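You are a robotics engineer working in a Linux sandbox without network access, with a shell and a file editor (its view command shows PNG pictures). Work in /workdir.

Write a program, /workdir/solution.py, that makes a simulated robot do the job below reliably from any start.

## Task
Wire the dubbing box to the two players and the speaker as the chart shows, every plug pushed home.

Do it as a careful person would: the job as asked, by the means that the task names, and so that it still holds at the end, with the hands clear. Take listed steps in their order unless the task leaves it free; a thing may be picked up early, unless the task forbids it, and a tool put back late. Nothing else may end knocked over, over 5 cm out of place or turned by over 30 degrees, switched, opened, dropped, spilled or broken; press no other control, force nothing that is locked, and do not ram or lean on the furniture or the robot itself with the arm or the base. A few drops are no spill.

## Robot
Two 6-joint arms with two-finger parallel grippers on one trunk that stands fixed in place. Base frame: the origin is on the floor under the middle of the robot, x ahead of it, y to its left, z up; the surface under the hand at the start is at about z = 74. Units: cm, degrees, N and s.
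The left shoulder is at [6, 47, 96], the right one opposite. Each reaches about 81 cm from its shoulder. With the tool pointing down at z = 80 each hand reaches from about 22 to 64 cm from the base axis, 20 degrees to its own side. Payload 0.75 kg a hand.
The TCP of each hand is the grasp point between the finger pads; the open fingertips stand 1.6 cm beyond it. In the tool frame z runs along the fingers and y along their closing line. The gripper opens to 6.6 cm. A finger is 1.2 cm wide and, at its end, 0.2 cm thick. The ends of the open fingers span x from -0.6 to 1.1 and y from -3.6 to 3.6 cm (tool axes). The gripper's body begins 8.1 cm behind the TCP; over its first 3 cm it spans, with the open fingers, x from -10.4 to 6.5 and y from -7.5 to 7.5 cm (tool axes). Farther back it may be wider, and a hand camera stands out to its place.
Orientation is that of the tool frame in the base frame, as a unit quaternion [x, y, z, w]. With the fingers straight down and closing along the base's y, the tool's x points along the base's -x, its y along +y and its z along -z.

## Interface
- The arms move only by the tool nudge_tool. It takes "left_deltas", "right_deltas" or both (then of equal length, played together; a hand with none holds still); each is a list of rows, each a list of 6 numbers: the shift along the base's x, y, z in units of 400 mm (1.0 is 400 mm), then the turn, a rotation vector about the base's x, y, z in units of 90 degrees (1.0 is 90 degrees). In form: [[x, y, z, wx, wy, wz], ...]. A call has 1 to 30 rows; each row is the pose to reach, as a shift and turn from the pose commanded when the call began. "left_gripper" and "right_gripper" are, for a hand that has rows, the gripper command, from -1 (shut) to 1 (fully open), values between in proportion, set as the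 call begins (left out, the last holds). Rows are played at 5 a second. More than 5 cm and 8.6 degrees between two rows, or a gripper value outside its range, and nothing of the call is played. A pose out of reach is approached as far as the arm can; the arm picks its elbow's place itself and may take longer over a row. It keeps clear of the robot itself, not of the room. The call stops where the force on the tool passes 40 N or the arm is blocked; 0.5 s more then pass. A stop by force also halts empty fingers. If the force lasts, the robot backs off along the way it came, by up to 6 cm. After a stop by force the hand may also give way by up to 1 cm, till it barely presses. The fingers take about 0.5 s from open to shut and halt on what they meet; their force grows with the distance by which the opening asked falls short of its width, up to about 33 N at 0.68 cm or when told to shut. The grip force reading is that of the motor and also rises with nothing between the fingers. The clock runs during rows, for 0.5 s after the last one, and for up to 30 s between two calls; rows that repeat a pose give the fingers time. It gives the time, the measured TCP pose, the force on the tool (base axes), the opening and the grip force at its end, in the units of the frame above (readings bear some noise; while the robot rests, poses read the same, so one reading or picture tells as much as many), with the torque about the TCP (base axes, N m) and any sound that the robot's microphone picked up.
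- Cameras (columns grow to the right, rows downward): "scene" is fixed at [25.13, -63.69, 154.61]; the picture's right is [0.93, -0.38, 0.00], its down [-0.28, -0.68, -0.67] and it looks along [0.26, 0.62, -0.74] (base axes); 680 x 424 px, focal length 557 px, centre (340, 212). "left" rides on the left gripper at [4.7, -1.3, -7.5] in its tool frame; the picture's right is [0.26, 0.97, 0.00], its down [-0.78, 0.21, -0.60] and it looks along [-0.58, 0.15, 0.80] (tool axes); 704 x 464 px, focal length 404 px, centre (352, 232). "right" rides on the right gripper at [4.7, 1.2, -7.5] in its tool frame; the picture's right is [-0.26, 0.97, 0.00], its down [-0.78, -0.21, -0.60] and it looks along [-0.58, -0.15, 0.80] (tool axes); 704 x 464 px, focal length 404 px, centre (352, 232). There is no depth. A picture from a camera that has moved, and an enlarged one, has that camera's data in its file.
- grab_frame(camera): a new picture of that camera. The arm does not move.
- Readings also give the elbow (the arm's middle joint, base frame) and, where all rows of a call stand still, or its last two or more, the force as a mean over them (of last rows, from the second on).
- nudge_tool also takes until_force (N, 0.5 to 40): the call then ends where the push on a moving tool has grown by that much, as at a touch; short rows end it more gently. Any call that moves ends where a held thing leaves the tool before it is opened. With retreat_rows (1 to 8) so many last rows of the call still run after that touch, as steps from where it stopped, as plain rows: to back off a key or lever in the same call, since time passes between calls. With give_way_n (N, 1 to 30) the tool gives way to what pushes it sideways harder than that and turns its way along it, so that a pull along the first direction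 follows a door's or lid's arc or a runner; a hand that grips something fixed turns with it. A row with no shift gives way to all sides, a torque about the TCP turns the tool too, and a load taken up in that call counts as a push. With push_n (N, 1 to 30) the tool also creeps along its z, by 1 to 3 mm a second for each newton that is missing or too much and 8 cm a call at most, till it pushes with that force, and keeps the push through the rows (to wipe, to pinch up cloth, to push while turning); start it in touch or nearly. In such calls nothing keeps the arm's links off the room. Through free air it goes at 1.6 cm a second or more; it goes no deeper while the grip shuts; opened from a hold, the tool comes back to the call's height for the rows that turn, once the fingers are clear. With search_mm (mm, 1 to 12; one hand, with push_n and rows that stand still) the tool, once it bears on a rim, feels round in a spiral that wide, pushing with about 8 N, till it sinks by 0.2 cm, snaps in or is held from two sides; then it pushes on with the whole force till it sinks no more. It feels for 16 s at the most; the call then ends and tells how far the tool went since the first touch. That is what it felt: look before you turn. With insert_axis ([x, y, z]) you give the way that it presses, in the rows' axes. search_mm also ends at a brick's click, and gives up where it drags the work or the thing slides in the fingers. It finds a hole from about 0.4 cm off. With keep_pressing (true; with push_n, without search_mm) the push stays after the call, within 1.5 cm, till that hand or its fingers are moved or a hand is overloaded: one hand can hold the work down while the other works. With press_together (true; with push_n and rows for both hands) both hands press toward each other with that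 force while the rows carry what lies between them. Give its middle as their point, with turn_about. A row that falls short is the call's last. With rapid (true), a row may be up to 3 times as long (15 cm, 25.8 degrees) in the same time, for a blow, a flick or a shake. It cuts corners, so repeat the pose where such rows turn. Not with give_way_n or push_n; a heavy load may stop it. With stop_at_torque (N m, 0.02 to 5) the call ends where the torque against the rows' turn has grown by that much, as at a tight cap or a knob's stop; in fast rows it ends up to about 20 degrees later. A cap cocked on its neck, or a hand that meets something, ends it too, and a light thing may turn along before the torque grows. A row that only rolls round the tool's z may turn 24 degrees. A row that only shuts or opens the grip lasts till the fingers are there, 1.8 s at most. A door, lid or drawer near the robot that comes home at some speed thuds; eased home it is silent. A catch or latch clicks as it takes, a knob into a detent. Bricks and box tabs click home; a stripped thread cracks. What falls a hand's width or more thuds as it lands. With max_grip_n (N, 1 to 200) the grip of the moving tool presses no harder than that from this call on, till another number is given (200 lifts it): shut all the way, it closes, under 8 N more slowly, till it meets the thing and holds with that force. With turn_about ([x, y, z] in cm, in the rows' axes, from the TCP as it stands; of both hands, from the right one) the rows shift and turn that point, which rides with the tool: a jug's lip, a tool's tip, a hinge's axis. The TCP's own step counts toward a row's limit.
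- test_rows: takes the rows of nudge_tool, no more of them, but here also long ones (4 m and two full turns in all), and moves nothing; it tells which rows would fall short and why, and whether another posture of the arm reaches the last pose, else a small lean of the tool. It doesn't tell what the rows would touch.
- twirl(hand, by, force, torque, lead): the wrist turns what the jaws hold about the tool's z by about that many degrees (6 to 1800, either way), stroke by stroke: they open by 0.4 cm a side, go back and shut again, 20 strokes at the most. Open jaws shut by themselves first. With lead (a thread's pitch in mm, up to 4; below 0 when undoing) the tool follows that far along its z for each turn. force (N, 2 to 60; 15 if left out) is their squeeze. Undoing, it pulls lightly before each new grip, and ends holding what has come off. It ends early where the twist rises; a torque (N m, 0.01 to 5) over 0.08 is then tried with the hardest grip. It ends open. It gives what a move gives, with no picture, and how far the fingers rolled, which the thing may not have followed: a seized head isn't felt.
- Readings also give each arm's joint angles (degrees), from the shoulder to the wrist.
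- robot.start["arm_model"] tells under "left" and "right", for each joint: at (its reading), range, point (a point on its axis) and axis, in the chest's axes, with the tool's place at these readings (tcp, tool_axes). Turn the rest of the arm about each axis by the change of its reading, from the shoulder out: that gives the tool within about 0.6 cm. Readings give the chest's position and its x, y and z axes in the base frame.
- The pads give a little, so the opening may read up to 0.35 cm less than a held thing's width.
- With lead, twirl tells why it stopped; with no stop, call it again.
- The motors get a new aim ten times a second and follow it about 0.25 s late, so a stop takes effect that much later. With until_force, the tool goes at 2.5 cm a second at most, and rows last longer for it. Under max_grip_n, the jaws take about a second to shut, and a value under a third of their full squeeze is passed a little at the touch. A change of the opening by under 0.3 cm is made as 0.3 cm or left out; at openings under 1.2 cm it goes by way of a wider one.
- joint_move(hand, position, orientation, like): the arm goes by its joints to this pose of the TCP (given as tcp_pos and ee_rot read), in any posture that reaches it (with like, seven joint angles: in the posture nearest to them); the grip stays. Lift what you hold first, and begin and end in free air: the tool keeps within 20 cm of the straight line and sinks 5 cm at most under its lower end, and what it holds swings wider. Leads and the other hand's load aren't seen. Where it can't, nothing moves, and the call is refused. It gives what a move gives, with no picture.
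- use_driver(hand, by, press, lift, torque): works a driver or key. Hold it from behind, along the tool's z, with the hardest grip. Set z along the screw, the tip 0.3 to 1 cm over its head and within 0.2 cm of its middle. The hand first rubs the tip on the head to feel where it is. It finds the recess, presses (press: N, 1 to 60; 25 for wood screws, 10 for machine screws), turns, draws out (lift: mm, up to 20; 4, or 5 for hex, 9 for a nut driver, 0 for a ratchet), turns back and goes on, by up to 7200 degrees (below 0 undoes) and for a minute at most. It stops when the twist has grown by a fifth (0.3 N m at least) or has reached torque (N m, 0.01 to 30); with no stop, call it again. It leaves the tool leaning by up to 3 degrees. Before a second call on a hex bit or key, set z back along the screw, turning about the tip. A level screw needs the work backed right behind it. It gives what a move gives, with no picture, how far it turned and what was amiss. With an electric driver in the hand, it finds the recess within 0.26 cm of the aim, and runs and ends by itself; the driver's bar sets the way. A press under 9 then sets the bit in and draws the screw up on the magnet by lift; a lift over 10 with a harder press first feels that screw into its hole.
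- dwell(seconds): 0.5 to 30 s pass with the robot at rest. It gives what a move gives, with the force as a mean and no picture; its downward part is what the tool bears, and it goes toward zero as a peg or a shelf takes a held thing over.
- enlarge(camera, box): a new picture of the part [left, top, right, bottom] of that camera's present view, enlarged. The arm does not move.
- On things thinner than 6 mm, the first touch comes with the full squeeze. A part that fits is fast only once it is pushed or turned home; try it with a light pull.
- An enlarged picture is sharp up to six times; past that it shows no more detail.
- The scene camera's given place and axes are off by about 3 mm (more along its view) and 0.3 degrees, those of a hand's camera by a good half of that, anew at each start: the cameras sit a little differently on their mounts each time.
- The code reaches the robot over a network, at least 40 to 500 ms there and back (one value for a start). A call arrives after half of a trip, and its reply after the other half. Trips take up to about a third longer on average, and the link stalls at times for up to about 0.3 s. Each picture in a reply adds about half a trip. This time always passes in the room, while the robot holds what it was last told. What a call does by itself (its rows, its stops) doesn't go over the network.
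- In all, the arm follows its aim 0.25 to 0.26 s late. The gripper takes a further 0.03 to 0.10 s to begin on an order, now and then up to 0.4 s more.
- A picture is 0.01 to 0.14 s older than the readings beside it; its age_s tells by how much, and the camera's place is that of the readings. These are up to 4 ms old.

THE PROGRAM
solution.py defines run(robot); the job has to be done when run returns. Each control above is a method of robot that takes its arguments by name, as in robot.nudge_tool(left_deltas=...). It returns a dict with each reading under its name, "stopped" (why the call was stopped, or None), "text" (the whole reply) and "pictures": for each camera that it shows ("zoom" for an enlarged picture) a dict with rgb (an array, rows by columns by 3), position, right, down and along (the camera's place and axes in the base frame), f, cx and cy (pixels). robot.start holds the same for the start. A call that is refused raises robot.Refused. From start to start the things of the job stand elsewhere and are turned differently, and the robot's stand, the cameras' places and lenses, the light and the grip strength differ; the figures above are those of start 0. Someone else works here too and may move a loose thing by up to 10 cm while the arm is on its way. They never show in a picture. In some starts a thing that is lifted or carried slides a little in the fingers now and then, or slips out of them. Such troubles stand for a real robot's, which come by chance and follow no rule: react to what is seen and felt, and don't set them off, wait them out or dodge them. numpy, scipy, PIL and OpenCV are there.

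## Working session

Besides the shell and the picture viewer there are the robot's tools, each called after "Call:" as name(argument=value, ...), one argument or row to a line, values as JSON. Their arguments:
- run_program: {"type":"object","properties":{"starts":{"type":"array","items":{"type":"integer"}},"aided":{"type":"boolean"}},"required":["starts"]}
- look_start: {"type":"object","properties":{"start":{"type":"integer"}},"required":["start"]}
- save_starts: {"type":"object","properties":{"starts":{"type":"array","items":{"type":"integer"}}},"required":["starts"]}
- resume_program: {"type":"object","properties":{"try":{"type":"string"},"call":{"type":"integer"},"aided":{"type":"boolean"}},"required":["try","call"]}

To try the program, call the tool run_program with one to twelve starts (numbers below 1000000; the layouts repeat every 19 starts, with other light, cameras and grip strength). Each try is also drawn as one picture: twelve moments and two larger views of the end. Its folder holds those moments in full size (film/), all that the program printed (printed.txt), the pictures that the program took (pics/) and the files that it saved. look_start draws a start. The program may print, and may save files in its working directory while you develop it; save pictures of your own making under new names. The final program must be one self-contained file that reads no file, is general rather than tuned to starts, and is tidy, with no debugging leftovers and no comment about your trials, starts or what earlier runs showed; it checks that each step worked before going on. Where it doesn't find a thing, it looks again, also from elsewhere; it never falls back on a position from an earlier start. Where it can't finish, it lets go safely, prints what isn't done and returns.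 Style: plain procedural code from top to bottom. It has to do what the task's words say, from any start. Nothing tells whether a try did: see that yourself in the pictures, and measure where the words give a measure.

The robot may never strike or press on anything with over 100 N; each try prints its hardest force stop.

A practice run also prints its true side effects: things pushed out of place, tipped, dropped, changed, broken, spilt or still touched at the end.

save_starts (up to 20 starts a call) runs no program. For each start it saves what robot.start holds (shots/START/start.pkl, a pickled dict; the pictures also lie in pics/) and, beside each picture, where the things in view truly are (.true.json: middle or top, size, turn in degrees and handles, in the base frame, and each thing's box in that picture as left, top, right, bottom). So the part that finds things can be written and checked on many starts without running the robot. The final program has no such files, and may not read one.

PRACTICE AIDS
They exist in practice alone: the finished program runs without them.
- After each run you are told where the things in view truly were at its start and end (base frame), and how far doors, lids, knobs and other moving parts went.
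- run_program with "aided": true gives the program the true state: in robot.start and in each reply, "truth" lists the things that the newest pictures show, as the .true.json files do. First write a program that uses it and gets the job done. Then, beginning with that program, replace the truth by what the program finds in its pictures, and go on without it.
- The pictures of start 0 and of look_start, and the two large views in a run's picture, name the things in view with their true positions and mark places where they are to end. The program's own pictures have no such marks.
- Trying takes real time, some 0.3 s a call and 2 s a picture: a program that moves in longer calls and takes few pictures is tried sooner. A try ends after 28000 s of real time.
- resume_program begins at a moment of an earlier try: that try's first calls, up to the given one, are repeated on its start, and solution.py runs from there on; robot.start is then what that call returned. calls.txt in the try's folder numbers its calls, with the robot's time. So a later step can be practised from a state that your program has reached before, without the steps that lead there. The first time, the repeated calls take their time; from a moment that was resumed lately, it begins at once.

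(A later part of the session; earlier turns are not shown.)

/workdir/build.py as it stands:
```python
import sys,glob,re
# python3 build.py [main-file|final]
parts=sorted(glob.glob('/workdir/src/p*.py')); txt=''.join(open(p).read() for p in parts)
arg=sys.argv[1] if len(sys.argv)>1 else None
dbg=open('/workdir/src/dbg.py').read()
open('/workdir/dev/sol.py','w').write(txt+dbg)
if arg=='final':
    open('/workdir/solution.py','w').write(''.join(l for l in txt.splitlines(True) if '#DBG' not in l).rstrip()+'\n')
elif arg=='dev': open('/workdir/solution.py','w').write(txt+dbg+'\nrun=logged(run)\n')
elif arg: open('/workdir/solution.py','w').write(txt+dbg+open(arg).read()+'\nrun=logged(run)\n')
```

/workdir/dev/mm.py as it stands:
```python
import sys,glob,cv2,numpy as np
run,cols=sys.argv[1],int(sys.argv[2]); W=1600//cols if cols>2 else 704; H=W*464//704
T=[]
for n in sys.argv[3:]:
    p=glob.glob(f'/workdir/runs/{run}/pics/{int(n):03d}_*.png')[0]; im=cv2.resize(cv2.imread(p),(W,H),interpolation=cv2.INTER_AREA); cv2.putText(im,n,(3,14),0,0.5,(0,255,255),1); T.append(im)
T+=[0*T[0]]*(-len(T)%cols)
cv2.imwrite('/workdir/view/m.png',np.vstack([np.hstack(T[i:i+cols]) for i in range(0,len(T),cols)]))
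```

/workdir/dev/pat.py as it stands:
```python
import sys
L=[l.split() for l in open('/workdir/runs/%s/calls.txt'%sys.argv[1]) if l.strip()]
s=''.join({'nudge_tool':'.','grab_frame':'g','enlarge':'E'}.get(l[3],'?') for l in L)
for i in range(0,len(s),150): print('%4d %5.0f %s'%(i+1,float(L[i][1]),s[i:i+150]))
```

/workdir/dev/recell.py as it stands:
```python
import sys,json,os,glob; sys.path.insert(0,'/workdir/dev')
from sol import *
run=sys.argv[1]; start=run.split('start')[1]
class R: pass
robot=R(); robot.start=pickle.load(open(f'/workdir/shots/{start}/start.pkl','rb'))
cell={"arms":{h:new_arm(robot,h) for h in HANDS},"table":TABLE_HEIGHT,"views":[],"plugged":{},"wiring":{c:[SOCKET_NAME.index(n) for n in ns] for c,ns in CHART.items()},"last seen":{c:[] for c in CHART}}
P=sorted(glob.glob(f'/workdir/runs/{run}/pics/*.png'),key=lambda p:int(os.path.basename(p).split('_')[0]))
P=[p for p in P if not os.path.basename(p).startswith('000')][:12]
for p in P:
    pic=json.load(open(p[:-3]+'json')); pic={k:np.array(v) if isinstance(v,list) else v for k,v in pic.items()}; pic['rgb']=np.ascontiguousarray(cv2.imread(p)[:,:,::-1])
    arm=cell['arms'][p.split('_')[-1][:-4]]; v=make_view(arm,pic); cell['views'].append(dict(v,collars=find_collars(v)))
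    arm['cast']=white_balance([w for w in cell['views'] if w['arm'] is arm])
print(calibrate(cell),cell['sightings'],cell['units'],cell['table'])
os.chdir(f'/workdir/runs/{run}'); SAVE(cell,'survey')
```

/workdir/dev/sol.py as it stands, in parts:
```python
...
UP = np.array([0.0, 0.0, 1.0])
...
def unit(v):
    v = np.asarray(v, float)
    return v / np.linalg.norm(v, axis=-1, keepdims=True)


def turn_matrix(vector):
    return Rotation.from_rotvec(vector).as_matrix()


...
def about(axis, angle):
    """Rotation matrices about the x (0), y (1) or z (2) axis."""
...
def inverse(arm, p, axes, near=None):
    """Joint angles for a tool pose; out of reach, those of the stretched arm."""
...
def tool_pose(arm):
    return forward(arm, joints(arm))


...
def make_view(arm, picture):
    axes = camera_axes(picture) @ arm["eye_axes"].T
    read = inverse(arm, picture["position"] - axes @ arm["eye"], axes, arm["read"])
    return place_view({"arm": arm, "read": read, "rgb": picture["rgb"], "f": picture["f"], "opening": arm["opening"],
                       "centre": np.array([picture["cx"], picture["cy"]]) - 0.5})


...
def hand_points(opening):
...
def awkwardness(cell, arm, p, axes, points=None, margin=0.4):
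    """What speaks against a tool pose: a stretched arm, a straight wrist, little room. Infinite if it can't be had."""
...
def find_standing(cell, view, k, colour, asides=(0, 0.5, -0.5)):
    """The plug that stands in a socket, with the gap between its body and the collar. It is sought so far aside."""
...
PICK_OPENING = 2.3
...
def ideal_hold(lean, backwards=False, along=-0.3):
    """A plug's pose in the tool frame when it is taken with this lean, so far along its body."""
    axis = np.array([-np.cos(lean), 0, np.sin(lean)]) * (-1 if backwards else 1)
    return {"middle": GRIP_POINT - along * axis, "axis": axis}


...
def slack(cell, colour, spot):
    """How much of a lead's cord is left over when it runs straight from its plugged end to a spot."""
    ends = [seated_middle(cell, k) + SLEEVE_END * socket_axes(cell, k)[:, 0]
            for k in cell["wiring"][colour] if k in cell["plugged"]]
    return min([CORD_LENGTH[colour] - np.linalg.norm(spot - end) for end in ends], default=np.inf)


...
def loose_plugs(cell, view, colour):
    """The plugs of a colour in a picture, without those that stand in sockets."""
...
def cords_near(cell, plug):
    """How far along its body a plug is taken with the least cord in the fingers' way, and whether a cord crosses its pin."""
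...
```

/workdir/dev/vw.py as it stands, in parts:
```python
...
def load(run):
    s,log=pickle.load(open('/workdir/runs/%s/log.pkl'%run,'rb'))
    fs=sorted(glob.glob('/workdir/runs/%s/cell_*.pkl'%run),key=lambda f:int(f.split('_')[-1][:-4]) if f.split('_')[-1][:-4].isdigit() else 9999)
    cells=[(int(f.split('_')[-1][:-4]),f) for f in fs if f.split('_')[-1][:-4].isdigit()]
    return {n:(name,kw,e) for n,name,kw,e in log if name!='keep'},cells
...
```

```bash
cd /workdir && python3 build.py && python3 dev/recell.py 045_start267 && python3 dev/recell.py 045_start270 && cat > dev/fl.py <<'E'
import sys,json,os,glob; sys.path.insert(0,'/workdir/dev')
from sol import *
def fcell(run):
    cell=pickle.load(open(f'/workdir/runs/{run}/cell_survey.pkl','rb')); cell['run']=run; cell.update(tried=[],slips=0,snags=0); return cell
def fview(cell,n,hand=None,opening=5.0):
    p=glob.glob(f"/workdir/runs/{cell['run']}/pics/{n:03d}_*.png")[0]
    pic={k:np.array(v) if isinstance(v,list) else v for k,v in json.load(open(p[:-3]+'json')).items()}; pic['rgb']=np.ascontiguousarray(cv2.imread(p)[:,:,::-1])
    arm=cell['arms'][hand or p.split('_')[-1][:-4]]; arm['opening']=opening
    v=make_view(arm,pic); arm['read']=v['read']; return v
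E
cat > dev/t35.py <<'E'
from fl import *
cell=fcell('045_start267'); cell['plugged']={k:True for k in (2,3,4,8,9)}
v=fview(cell,363)
for plug in loose_plugs(cell,v,'white'): print(plug['middle'],plug['axis'],plug['sureness'],cords_near(cell,plug))
v=fview(cell,370,'left',1.2); arm=v['arm']; arm['held']=dict(ideal_hold(np.radians(25)),colour='white')
p,axes=tool_pose(arm); print(p,slack(cell,'white',p+5*UP))
across, points = unit(np.cross(UP, axes @ arm["held"]["axis"])), hand_points(PICK_OPENING)
for pitch, swing, lift in product(np.radians([70, 50]), np.radians([0, 30, -30, 60, -60]), (5, 10)):
    pose = p + lift * UP, about(2, swing) @ turn_matrix(pitch * across) @ axes
    print(np.degrees([pitch,swing]),lift,round(awkwardness(cell, arm, *pose, points, 1.0),2),np.degrees(inverse(arm,*pose)).round())
for n in (116,943):
    v=fview(cell,n,opening=5.5); pl=find_standing(cell,v,3,'red'); print(n,pl['gap'],pl['match'],pl['rim'])
E
cd dev && python3 t35.py; cd ..; python3 - <<'E'
import cv2,numpy as np
a=cv2.imread('/workdir/runs/045_start267/pics/943_left.png')[60:220,200:420]; b=cv2.imread('/workdir/runs/045_start267/pics/946_right.png')[80:240,330:550]
cv2.imwrite('/workdir/view/m.png',cv2.resize(np.hstack([a,b]),None,fx=3,fy=3,interpolation=cv2.INTER_CUBIC))
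E
```

```text
True [6 4 3 5 5 4 4 5 5 3 3 3] [[ 56.    25.5    0.31]
 [ 56.93   6.77   0.  ]
 [ 56.96 -13.45   0.  ]
 [ 55.11 -37.57  -0.25]] 74.06677569894626
True [5 3 3 5 4 4 4 4 5 3 2 2] [[ 55.84  19.89   0.06]
 [ 61.04   2.03   0.01]
 [ 61.12 -18.22   0.01]
 [ 59.39 -42.65  -0.19]] 74.0529851343656
[0 0s]   clutter [0. 0. 0.01 0.] pin [0.51 0.57]
[38.04 -9.67 74.58] [ 0.57 -0.82  0.01] 0.9066487072453354 (np.float64(-0.4), np.True_)
[37.01 -8.49 78.11] 26.871537918655996
[70.  0.] 5 inf [-60.  88.   0.  -3. 133.  -5.]
[70.  0.] 10 inf [-60.  85.   0.  -3. 136.  -5.]
[70. 30.] 5 inf [-55.  88.   0. -23. 127. -37.]
[70. 30.] 10 inf [-55.  85.   0. -24. 130. -39.]
[ 70. -30.] 5 inf [-65.  88.   0.  18. 129.  28.]
[ 70. -30.] 10 inf [-65.  85.   0.  19. 133.  30.]
[70. 60.] 5 inf [-51.  88.   0. -36. 114. -63.]
[70. 60.] 10 inf [-51.  84.   0. -37. 117. -66.]
[ 70. -60.] 5 inf [-70.  88.   0.  33. 118.  56.]
[ 70. -60.] 10 inf [-70.  84.   0.  34. 121.  59.]
[50.  0.] 5 inf [-60.  85.   0.  -2. 116.  -4.]
[50.  0.] 10 inf [-60.  81.   0.  -2. 120.  -4.]
[50. 30.] 5 inf [-57.  85.   0. -12. 113. -34.]
[50. 30.] 10 inf [-57.  81.   0. -12. 117. -35.]
[ 50. -30.] 5 inf [-63.  85.   0.   9. 114.  26.]
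[ 50. -30.] 10 inf [-63.  81.   0.   9. 118.  26.]
[50. 60.] 5 inf [-55.  85.   0. -19. 105. -62.]
[50. 60.] 10 inf [-55.  81.   0. -19. 109. -63.]
[ 50. -60.] 5 inf [-66.  85.   0.  17. 108.  54.]
[ 50. -60.] 10 inf [-66.  81.   0.  18. 112.  56.]
116 0.25000000000000056 1.0 0.9662780125217453
943 0.10000000000000045 1.0 0.9849524335928753
```

View /workdir/view/m.png

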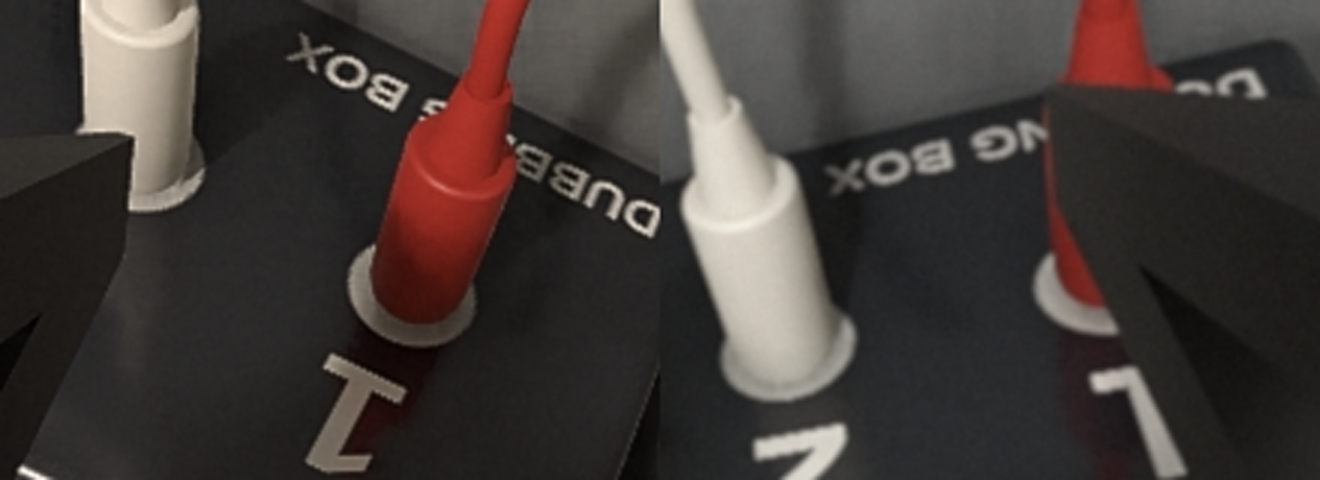

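Call:
save_starts(
  starts=[251,253,272],
)

```text
shots/251: start.pkl, pics/000_scene.true.json, pics/000_right.true.json, pics/000_left.true.json
shots/253: start.pkl, pics/000_scene.true.json, pics/000_right.true.json, pics/000_left.true.json
shots/272: start.pkl, pics/000_scene.true.json, pics/000_right.true.json, pics/000_left.true.json
```

```bash
cd /workdir; for r in 040_start251 040_start253 045_start272; do python3 dev/recell.py $r | head -1; done; python3 dev/pat.py 045_start270; python3 - <<'E'
import glob,os
P=sorted(glob.glob('/workdir/runs/045_start270/pics/*.png'), key=lambda p:int(os.path.basename(p).split('_')[0]))
print(' '.join(os.path.basename(p)[:-4].replace('_right','r').replace('_left','l').replace('_zoom','z') for p in P))
E
```

```text
True [5 3 2 5 4 4 4 4 4 3 2 2] [[ 55.77  19.85   0.06]
True [4 3 3 4 4 4 5 5 3 2 1 1] [[ 56.37  15.31   0.22]
True [5 2 3 3 4 4 5 4 3 2 1 1] [[ 56.41  15.25   0.24]
   1     3 ...g.g.g.g.g.g..g.g.g.g.g.g..g..g.g.g.g....E....EE.................g.g.g....E...EE.......................g.g...............g.g.g....E....EE...........
 151   234 .........g.g.g....E....EE.....................................g.g.g....E....EE.....................g.g...............g.g.g....E........g..g.g....E...E
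 301   475 E............EE.............EE.................EE.............E.......g..g.g.g.....E...EE...................g.g........g.g............g.g.g.g.g.g.g.g.
 451   691 g.g....E.......g.g.g..g.g.....E......EE...................g.g.g....E....EE....................g.g.g....E.........g.g..g..g.g....E.E....EE.............
 601   967 ......g.g............g..g...g.g....E....EE....................g.g.g.g.g.g..g.g.g....E....EE...................g.g.g....E........g.g.g....E....EE......
 751  1220 ..........................g.g.g...g.g.g.g.g.g.g.g.g.
000_scene 000l 000r 005l 007l 010l 012l 015l 017l 021r 023r 026r 028r 031r 033r 037l 041r 043r 046r 049r 055z 062z 063z 085r 088r 090r 096z 101z 102z 130r 132r 150r 153r 155r 161z 167z 168z 191r 194r 196r 201z 207z 208z 249r 251r 254r 259z 265z 266z 289r 291r 308r 311r 313r 318z 328r 331l 333l 339z 343z 344z 358z 359z 373z 374z 393z 394z 409z 418r 421l 423l 425l 431z 435z 436z 457l 459l 469l 471l 484l 486l 489l 491l 493l 495l 497l 499l 501l 503l 508z 517l 519l 521l 524r 526r 532z 540z 541z 562r 564r 566r 571z 576z 577z 599l 601l 603l 608z 619r 621r 624l 627r 629r 635z 637z 642z 643z 663r 665r 679r 682l 686r 688r 693z 699z 700z 721l 723l 725l 727l 729l 731l 734r 737r 739r 744z 749z 750z 770r 773r 775r 780z 789l 791l 793l 798z 804z 805z 838l 840l 842l 846r 848r 851r 853r 855r 857r 859r 861r 863r
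```

View /workdir/runs/045_start270/film.png

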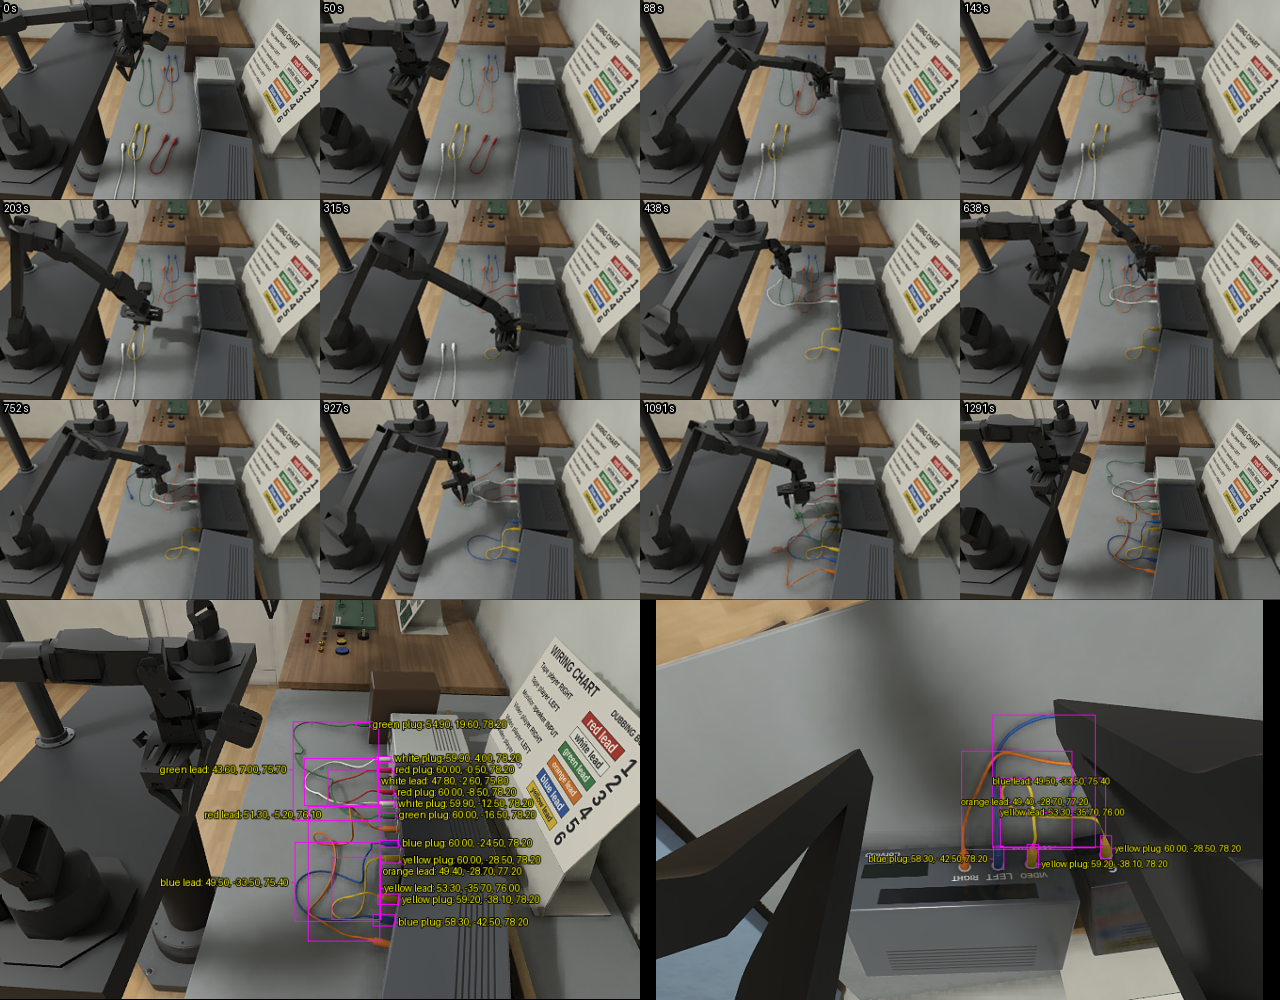

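```bash
cd /workdir && python3 - <<'E'
import re,glob,os,pickle,sys
sys.path.insert(0,'dev')
import numpy as np
rows=[]
for d in sorted(glob.glob('runs/0[23][0-9]_start*')):
    r=os.path.basename(d)
    if r[:3] not in ('024','027','037','039') or not os.path.exists(d+'/dbg.txt'): continue
    L=open(d+'/dbg.txt').read().splitlines()
    s=[l for l in L if ' survey True' in l]
    if not s: continue
    u=np.array([float(x) for x in re.findall(r'\[([^\]]*)\]',s[0])[2].split()]).reshape(4,3)
    tot=[l for l in L if 'HOME' in l and re.search(r'green 0 ',l)]
    ins=[l for l in L if 'inspect speaker' in l]
    rows.append((int(r.split('start')[1])%19,r,(u[2,0]-u[:,0]).round(1),u[0,2],tot[0].split('green 0')[1] if tot else '',len(ins)))
for r in sorted(rows,key=lambda r:r[:2]): print(*r)
E
```

```text
0 024_start190 [-0.4 -0.2  0.   0.9] -0.2  0 True [1.51 -0.01 -0.1] 1
0 039_start247 [-0.3 -0.2  0.   0.8] 0.54  0 True [1.52 0.03 -0.01] 1
1 024_start191 [ 0.9 -0.   0.   1.9] 17.58  0 True [2.4 0.56 0.02] 1
1 039_start248 [0.9 0.  0.  1.8] 17.19  0 False [2.1 0.39 -0.04] 2
2 024_start192 [ 3.8  0.1  0.  -0.2] 10.99  0
2 027_start211 [ 3.9  0.2  0.  -0.2] 10.51  0
2 037_start2586 [ 3.9  0.1  0.  -0.2] 11.18  0 True [1.39 -0.03 -0.05] 2
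2 037_start2605 [ 3.9  0.2  0.  -0.2] 11.55  0 False [3.02 1.05 0.05] 2
2 037_start2624 [ 3.9  0.1  0.  -0.2] 10.78  0 False [3.37 1.37 0.1] 2
2 037_start2643 [ 3.9  0.1  0.  -0.2] 9.84  1 False [2.91 1.07 0.05] 2
2 039_start249 [ 4.   0.2  0.  -0.3] 10.75  0 False [3.61 1.36 0.25] 2
2 039_start2586 [ 3.9  0.1  0.  -0.2] 10.95  0 True [1.46 -0.01 -0.05] 1
3 027_start212 [0.5 0.  0.  0. ] 16.02  0 True [1.56 0.02 -0.01] 1
3 037_start2587 [ 0.6  0.1  0.  -0.1] 16.71  0 True [1.82 -0.16 -0.02] 1
3 037_start2606 [0.5 0.  0.  0. ] 16.06  0 True [1.71 0.06 -0.03] 1
3 039_start250 [0.5 0.  0.  0. ] 16.52  0 False [1.46 -0.08 -0.] 2
4 024_start194 [5.3 0.1 0.  1.6] 2.96  0 False [2.51 0.78 -0.12] 3
5 024_start195 [ 0.6 -0.1  0.   0.7] 4.8  2 True [1.5 -0.02 -0.12] 1
6 024_start196 [4.5 0.2 0.  0.6] 15.02  1 False [3.65 1. 0.08] 2
7 027_start216 [ 2.9 -0.2  0.   0.2] 6.77  0 True [1.43 0.05 -0.08] 1
8 024_start198 [ 0.3  0.2  0.  -0.2] 1.06  1 True [1.27 -0.05 -0.06] 6
8 027_start217 [ 0.3  0.1  0.  -0.2] 1.06  0 False [1.22 0.01 -0.08] 2
9 024_start199 [ 0.1 -0.1  0.   1. ] 3.03  0 True [1.54 -0.12 -0.06] 1
10 024_start200 [3.5 0.1 0.  2.9] 1.66  0 True [1.82 0.01 -0.01] 1
10 027_start219 [3.5 0.1 0.  2.9] 1.57  0 True [1.5 0. -0.09] 1
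11 024_start201 [-0.4 -0.2  0.   0.9] 1.01  0 False [1.07 -0.07 -0.12] 2
11 027_start220 [-0.4 -0.2  0.   0.9] 0.29  0 True [1.52 -0.1 -0.02] 1
12 027_start221 [ 2.4  0.   0.  -0. ] 19.08  1 True [3.09 0.81 0.14] 1
12 039_start240 [ 2.4  0.1  0.  -0.1] 19.47  1 False [2.89 0.56 0.09] 2
13 024_start203 [-0.3 -0.2  0.   0.3] 0.59  2 True [1.26 0. -0.02] 1
13 039_start241 [-0.1 -0.1  0.   0.1] 0.21  0 True [1.6 -0.1 -0.06] 1
14 027_start223 [ 0.2  0.1  0.  -0.2] -0.62  0 True [1.51 0.01 -0.05] 1
14 039_start242 [ 0.1  0.   0.  -0. ] -0.24  0 True [1.45 0.07 -0.07] 1
15 027_start224 [ 0.3  0.2  0.  -0.1] 1.14  0 True [1.53 -0.09 0.02] 1
15 039_start243 [ 0.2  0.1  0.  -0. ] 0.67  0 True [1.52 -0.04 0.05] 1
16 027_start225 [-0.5 -0.3  0.   0.3] 0.16  0 True [1.48 -0.03 -0.08] 1
16 039_start244 [-0.5 -0.2  0.   0.3] 0.71  0 False [1.36 -0.1 -0.12] 2
17 027_start226 [0.1 0.  0.  1.5] 3.2  0 True [1.45 -0.01 -0.12] 1
17 039_start245 [0.2 0.1 0.  1.5] 3.75  0 False [1.03 -0.07 -0.16] 2
18 024_start208 [ 3.3  0.   0.  -0. ] -0.05  0 True [2.77 0.73 -0.01] 1
18 027_start227 [ 3.3  0.   0.  -0. ] 0.56  0 False [2.58 1.2 0.05] 3
18 039_start246 [3.3 0.  0.  0. ] 0.23  0 True [2.56 0.85 -0.01] 1
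```

```bash
cd /workdir && python3 dev/mm.py 045_start270 4 339 343 344 358 373 393 409 418 425 431 435 436 457 459 469 484
```

```text
(no output)
```

View /workdir/view/m.png

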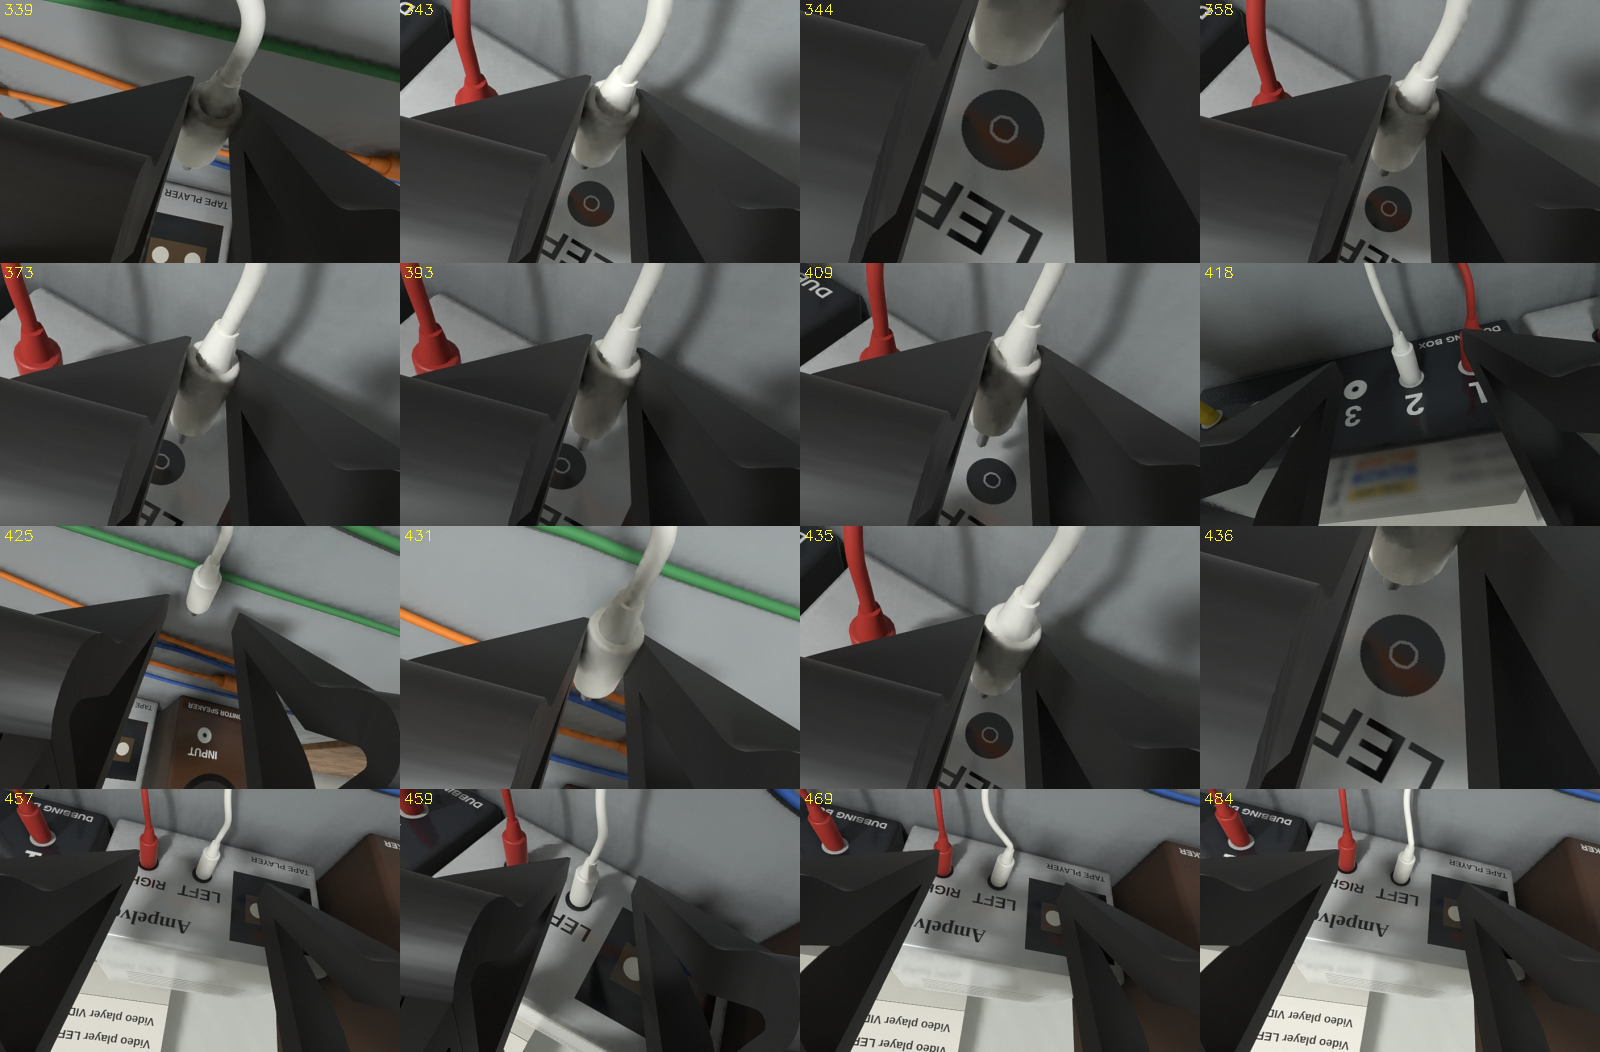

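```bash
cd /workdir && ls && cmp solution.py src_v10/solution_final.py && echo same && wc -l solution.py src/*.py
```

```text
build.py
dev
pics
runs
shots
solution.py
src
src_v1
src_v10
src_v2
src_v3
src_v4
src_v5
src_v6
src_v7
src_v8
src_v9
start0
view
same
  1909 solution.py
    53 src/dbg.py
   297 src/p1_arm.py
   270 src/p2_sockets.py
   173 src/p3_room.py
   338 src/p4_plugs.py
   127 src/p5_a_planning.py
   123 src/p5_b_searching.py
   279 src/p5_c_handling.py
   203 src/p6_plugging.py
   153 src/p7_job.py
  3925 total
```

```bash
cd /workdir && cat src/p5_c_handling.py
```

```text
# ---------------------------------------------------------------- taking and laying down

HIGHEST_LIFT, HIGHEST_HOIST = 56.0, 70.0    # above the table, of a lead held by a plug and by its cord
SNAG = 7            # N; a rise of the pull that tells of a caught cord
LIGHT_GRIP = 6      # N; a lead that catches on something slips out of this grip before it can drag a unit along


def cords_near(cell, plug):
    """How far along its body a plug is taken with the least cord in the fingers' way, and whether a cord crosses its pin."""
    view = plug["sights"][0][0]
    mask, places = lead_mask(cell, view), np.array([-0.4, -0.65, -0.1, -0.9])
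    taken = np.array([clutter(view, mask, plug["middle"] + s * plug["axis"], plug["axis"], 0.85).mean() for s in places])
    at_pin = sum(clutter(view, mask, plug["middle"] + s * plug["axis"], plug["axis"], 0.7) for s in (BODY_FRONT, PIN_TIP - 0.3))
    D("  clutter", taken, "pin", at_pin)  #DBG
    return places[np.argmin(taken + 0.2 * np.abs(places - places[0]))], at_pin.min() > 0.2


def close_on(arm, p, axes):
    """Lower the open fingers to a pose and shut them. False if they don't get there."""
    above = p + 1.4 * unit(UP - axes[2, 1] * axes[:, 1])
    for _ in range(3):
        if not move(arm, (above, axes), opening=PICK_OPENING):
            return False
        aside = abs((tool_pose(arm)[0] - p) @ axes[:, 1])
        if aside < 0.2:
            break
    if aside > 0.6 or not move(arm, (p, axes), step=0.4, load=np.zeros(6)):
        return False
    D("  down", (tool_pose(arm)[0] - p) @ axes, (tool_pose(arm)[0] - p)[2], arm["force"])  #DBG
    if arm["force"][2] > 20:
        ease_off(arm)
    return -1.0 < (tool_pose(arm)[0] - p)[2] < 0.75 and grip(arm, 0)


def pick_up(cell, arm, plug, lean, backwards, roll):
    """Take a lying plug by its body and lift it."""
    along, crossed = cords_near(cell, plug)
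    held = dict(ideal_hold(lean, backwards, along), colour=plug["colour"])
    p, axes = holding_pose(held, plug["middle"], plug["axis"], roll)
    if not travel(cell, arm, p + 1.3 * (UP - axes[:, 2]), axes, 3.0):
        return False
    view = look(arm)
    sight = (view, colour_signal(view, plug["colour"])[0])
    again = fit_lying(cell, plug["sights"] + [sight], plug["colour"], plug["middle"], plug["axis"])
    D("  pick refit", again["middle"] - plug["middle"], "h", again["middle"][2] - cell["table"], "pitch", again["axis"][2], again["match"], plug["match"])  #DBG
    if again["match"] < 0.62 * plug["match"]:
        return False
    p, axes = above_table(cell, *holding_pose(held, again["middle"] - 0.1 * UP, again["axis"], roll), -0.3 - 0.5 * abs(roll))
    if not close_on(arm, p, axes) or not 0.95 < arm["opening"] < 1.4:
        D("  bad grip", arm["opening"])  #DBG
        let_go(arm)
        return False
    arm["held"] = dict(held, middle=held["middle"] - max((tool_pose(arm)[0] - p)[2], 0) * UP @ axes)
    lifted = lift_clear(cell, arm, plug)
    if lifted and crossed:
        tip_down(cell, arm)
    return lifted


def lift_clear(cell, arm, plug):
    """Lift the plug just taken. If another cord comes up with it, put it back and have it towed out from there."""
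    p, axes = tool_pose(arm)
    for lift in (2 * (UP - axes[:, 2]), 4 * UP):
        view = shift_tool(arm, lift, step=1.0) and measure_held(arm)
        if not view or tries(cell, plug["middle"]) > 2 or not caught_cord(cell, view, arm["held"]):
            return bool(view)
    D("  CAUGHT")  #DBG
    move(arm, (p + 1.2 * UP, axes), step=1.0, load=np.zeros(6))
    let_go(arm)
    if tries(cell, plug["middle"]) == 0:
        cell["tried"].append(plug["middle"])
    return False


def tip_down(cell, arm):
    """Point the held plug downward for a cord to slide off its pin; left there, it would keep the plug from going home."""
    p, axes = tool_pose(arm)
    across, points = unit(np.cross(UP, axes @ arm["held"]["axis"])), hand_points(PICK_OPENING)
    for pitch, swing, lift in product(np.radians([70, 50]), np.radians([0, 30, -30, 60, -60]), (5, 10)):
        pose = p + lift * UP, about(2, swing) @ turn_matrix(pitch * across) @ axes
        if slack(cell, arm["held"]["colour"], pose[0]) > 5 and awkwardness(cell, arm, *pose, points, 1.0) < 3:
            go_round(cell, arm, *pose, None)
            D("  tipped", np.degrees([pitch, swing]), lift, tool_pose(arm)[0] - pose[0])  #DBG
            look(arm)  #DBG
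            return


def let_go(arm):
    """Open the fingers a little and draw them back."""
    arm["held"] = None
    for _ in range(3):
        if arm["opening"] < PICK_OPENING - 0.4:
            grip(arm, PICK_OPENING, max_grip_n=200)
    return shift_tool(arm, 1.2 * UP - 2.8 * tool_pose(arm)[1][:, 2], step=1.0)


def carry(cell, arm, p, axes):
    """Lift the held plug till its lead hangs clear of the others. Come down to a pose so that the cord is laid out behind."""
    colour = arm["held"]["colour"]
    over = p - min(0.3 * CORD_LENGTH[colour], 15) * unit(axes @ arm["held"]["axis"] * [1, 1, 0])
    over[0] = max(over[0] - max(12 - clearance(cell, over), 0), min(p[0], PLATFORM_FRONT + 16))
    out = (over - arm["shoulder"]) * [1, 1, 0]
    over -= unit(out) * max(np.linalg.norm(out) - max(np.linalg.norm((p - arm["shoulder"])[:2]), 48), 0)
    tops = np.array([tool_pose(arm)[0], over])
    tops[0, 0] = max(tops[0, 0], middle_line(cell))
    cell["last seen"][colour][-1] = over
    for top in tops:
        top[2] = cell["table"] + min(CORD_LENGTH[colour] + 11, HIGHEST_LIFT) / (1 + cell["slips"] % 3)
        while slack(cell, colour, top) < 6 + 0.15 * CORD_LENGTH[colour] and top[2] > cell["table"] + CRUISE_HEIGHT:
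            top[2] -= 1
    D("  carry", tops[0].round(), tops[1].round(), p.round())  #DBG
    arrived = go_round(cell, arm, p, axes, 0, tops, max_grip_n=LIGHT_GRIP)
    grip(arm, 0, max_grip_n=200)
    return arrived and arm["opening"] > 0.15


def lay_down(cell, arm, plan):
    """Lay the held plug on the table: at a handy place, or failing that, where it lay."""
    plug = plan["plug"]
    back = holding_pose(arm["held"], plug["middle"], plug["axis"], plan["grasp"][2])
    for pose in (plan_laying(cell, arm, plan), back):
        if pose and arm["opening"] > 0.15 and carry(cell, arm, pose[0] + 3 * UP, pose[1]):
            move(arm, above_table(cell, *pose, 0.3), step=0.8, load=np.zeros(6))
            return True
    return False


def plan_pinch(cell, view, cord, pull=np.zeros(3)):
    """At which of these points a cord is best pinched for a pull, with which arm and in what pose. None if at none."""
    mask, least, best = lead_mask(cell, view), np.inf, None
    for k in range(2, len(cord) - 1):
        axis = unit(cord[k - 1] - cord[k + 1])
        cost = 0.15 * k + 10 * clutter(view, mask, cord[k], axis, 0.6).mean() + 3 * tries(cell, cord[k])
        for arm, lean, backwards in product(cell["arms"].values(), np.radians([0, 20, -20]), (False, True)):
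            if cost < least:
                held = ideal_hold(lean, backwards, 0.0)
                taking, roll = best_roll(cell, arm, held, cord[k] + 0.3 * UP, axis, (0, 6, -6), 80)
                taking += cost + abs(lean) + 0.5 * arm["parked"]
                p, axes = holding_pose(held, cord[k] + 0.3 * UP, axis, roll)
                if taking < least and pull.any():
                    taking += awkwardness(cell, arm, *towing_pose(arm, p, axes, pull + 3 * UP), hand_points(PICK_OPENING))
                if taking < least:
                    least, best = taking, (k, arm, p, axes)
    D("  tow", len(cord), least, best and best[0])  #DBG
    return best


def towing_pose(arm, p, axes, shift):
    return forward(arm, raised(arm, inverse(arm, p, axes), p + shift))


def plan_pull(cell, plug, behind, arm, p, axes):
    """The best shift of a tool that holds a cord so far behind its plug. It never stretches the cord from its plugged end."""
    colour, hidden, points = plug["colour"], "hidden" in plug, hand_points(PICK_OPENING)
    spot, pulls = p + axes @ GRIP_POINT, []
    tail = min(slack(cell, colour, spot), CORD_LENGTH[colour]) if hidden else behind - SLEEVE_END
    for length, heading in product(range(9, 42, 4), np.radians(range(0, 360, 10))):
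        pull = length * level(heading)
        towards, spare = spot + pull - plug["middle"], slack(cell, colour, spot + pull) - tail
        drawn = np.linalg.norm(towards) - tail
        after = plug["middle"] + max(drawn, 0) * unit(towards)
        cost = 0.3 * max(abs(after[0] - middle_line(cell)) - 4, 0) + 0.1 * max(12 - abs(after[1]), abs(after[1]) - 35, 0)
        cost += 0.5 * max(7 - drawn, 0) + max(3 - spare, 0) + 0.08 * length
        if hidden:      # a hanging end slides back unless the cord is laid out well away from the edge
            cost += 0.3 * max(middle_line(cell) + 4 - (spot + pull)[0], 0) + 0.25 * min(spare, 30)
        if spare > 0 and clearance(cell, spot + pull) > 6:
            pulls.append((cost, pull))
    best = (np.inf, None)
    for cost, pull in sorted(pulls, key=lambda option: option[0]):
        if cost < best[0]:
            poses = [towing_pose(arm, p, axes, shift) for shift in (0.4 * pull + 2 * UP, pull)]
            cost += max(awkwardness(cell, arm, *pose, points) for pose in poses) + np.linalg.norm(poses[1][0] - p - pull)
            best = (cost, pull) if cost < best[0] else best
    D("  pull", best[0], spot, best[1])  #DBG
    return best[1]


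def plan_hoist(cell, plug, arm, p, axes):
    """The place, within a cord's reach from its plugged end, from which most of its hanging end comes up on the table."""
    colour, points = plug["colour"], hand_points(PICK_OPENING)
    tail = min(slack(cell, colour, p), CORD_LENGTH[colour])
    shifts = np.array(list(product(range(0, 34, 3), range(-36, 37, 6), np.arange(10, HIGHEST_HOIST, 3))))
    tops = shifts + [middle_line(cell), p[1], cell["table"]]
    drawn = np.linalg.norm((tops - plug["middle"]) * [1, 0.5, 1], axis=1)
    for top in tops[np.argsort(np.abs(min(tail, HIGHEST_LIFT) + 8 - drawn) + np.abs(shifts) @ [0.2, 0.1, 0])]:
        if slack(cell, colour, top) > tail + 2:
            pose = towing_pose(arm, p, axes, top - p)
            if np.linalg.norm(pose[0] - top) < 1.5 and awkwardness(cell, arm, *pose, points, 3.0) < np.inf:
                D("  hoist to", top, "tail", tail, "drawn", np.linalg.norm((top - plug["middle"]) * [1, 0.5, 1]))  #DBG
                return top
    return None


def take_cord(cell, arm, p, axes):
    """Pinch a cord and lift it a little, in a light grip. One that stands off the table is felt for higher up."""
    cell["tried"].append(p + axes @ GRIP_POINT)
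    if not travel(cell, arm, p + 2.5 * UP, axes, PICK_OPENING):
        return False
    p, axes = above_table(cell, p - UP, axes, -0.3)
    if close_on(arm, p, axes):
        for _ in range(4):
            if arm["opening"] < 0.1:
                grip(arm, PICK_OPENING)
                shift_tool(arm, 0.6 * UP, step=0.3)
                grip(arm, 0)
        D("  cord grip", tool_pose(arm)[0] - p, arm["opening"], arm["force"])  #DBG
        if 0.1 <= arm["opening"] < 0.55 and move(arm, (p + 2 * UP, axes), step=1.2, max_grip_n=LIGHT_GRIP):
            return True
    let_go(arm)
    return False


def drag_cord(cell, arm, pull):
    """Draw the pinched cord over the table, as far as it doesn't snag."""
    p, axes = tool_pose(arm)
    shifts = np.linspace(2 * unit(pull), pull + UP, int(np.linalg.norm(pull) / 9.5) + 2)
    first, *stages = (towing_pose(arm, p, axes, shift) for shift in shifts)
    move(arm, first, step=1.2)
    cell["snags"] += not all(move(arm, stage, until_force=SNAG + 2 * min(cell["snags"], 3)) for stage in stages)
    D("  towed", arm["opening"], tool_pose(arm)[0] - p)  #DBG
    look(arm)  #DBG


def hoist_cord(cell, arm, *places):
    """Take the pinched cord through the air, to one place after another."""
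    p, axes = tool_pose(arm)
    for place in places:
        go_round(cell, arm, *towing_pose(arm, p, axes, place - p), None)
        D("  at", tool_pose(arm)[0], arm["opening"])  #DBG
        arm["robot"].grab_frame(camera="scene")  #DBG


def tow(cell, plug):
    """Draw a plug that can't be taken as it lies into the open, by its cord."""
    for view, cord in along_cord(cell, plug):
        pinch = plan_pinch(cell, view, cord)
        pull = pinch and plan_pull(cell, plug, *pinch)
        if pull is not None:
            _, arm, p, axes = pinch
            top = plan_hoist(cell, plug, arm, p, axes) if "hidden" in plug else None
            if not take_cord(cell, arm, p, axes):
                return False
            if top is None:
                drag_cord(cell, arm, pull)
            else:
                hoist_cord(cell, arm, top, p + pull + 2 * UP)
            cell["last seen"][plug["colour"]].append(plug["middle"] + 0.5 * pull)
            return let_go(arm)
    return False


def haul_in(cell, colour, mirages=()):
    """Draw in a lead whose loose end is out of sight or out of reach. False if its cord can't be had anywhere."""
    return any(tow(cell, end) for end in hidden_ends(cell, colour, mirages))


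def unweave(cell, colour, others):
    """Lift a lead out by its bight if it crosses all these others. Caught up with them, it could slide off the table."""
    cell["tried"] = []
    for _ in range(3):
        plugs = find_plugs(cell, colour, 1, [])
        traces = list(along_cord(cell, plugs[0])) if plugs else []
        D(" WEAVE", [[int(cords_cross(cell, view, colour, other)) for view, _ in traces] for other in others], [len(cord) for _, cord in traces])  #DBG
        if not all(any(cords_cross(cell, view, colour, other) for view, _ in traces) for other in others):
            return
        cord = traces[-1][1]
        bight = np.argmax(np.linalg.norm(cord - cord[0], axis=1))
        y, outward = cord[bight, 1], np.sign(cord[bight, 1] - cord[0, 1])
        over, end = (np.array([middle_line(cell), np.clip(y + way * outward, -52, 30), cell["table"]]) for way in (-15, 31))
        view = look_down(cell, cord[bight])
        pinch = view and plan_pinch(cell, view, cord[max(bight - 3, 0):bight + 4], end - cord[bight])
        D("  bight", cord[bight], over, end, pinch and pinch[1]["hand"])  #DBG
        if pinch and take_cord(cell, *pinch[1:]):
            hoist_cord(cell, pinch[1], over + 30 * UP, over + HIGHEST_HOIST * UP, end + 4 * UP)
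            let_go(pinch[1])
            cell["last seen"][colour] = [end - [0, 32 * outward, 0]]
            return
```

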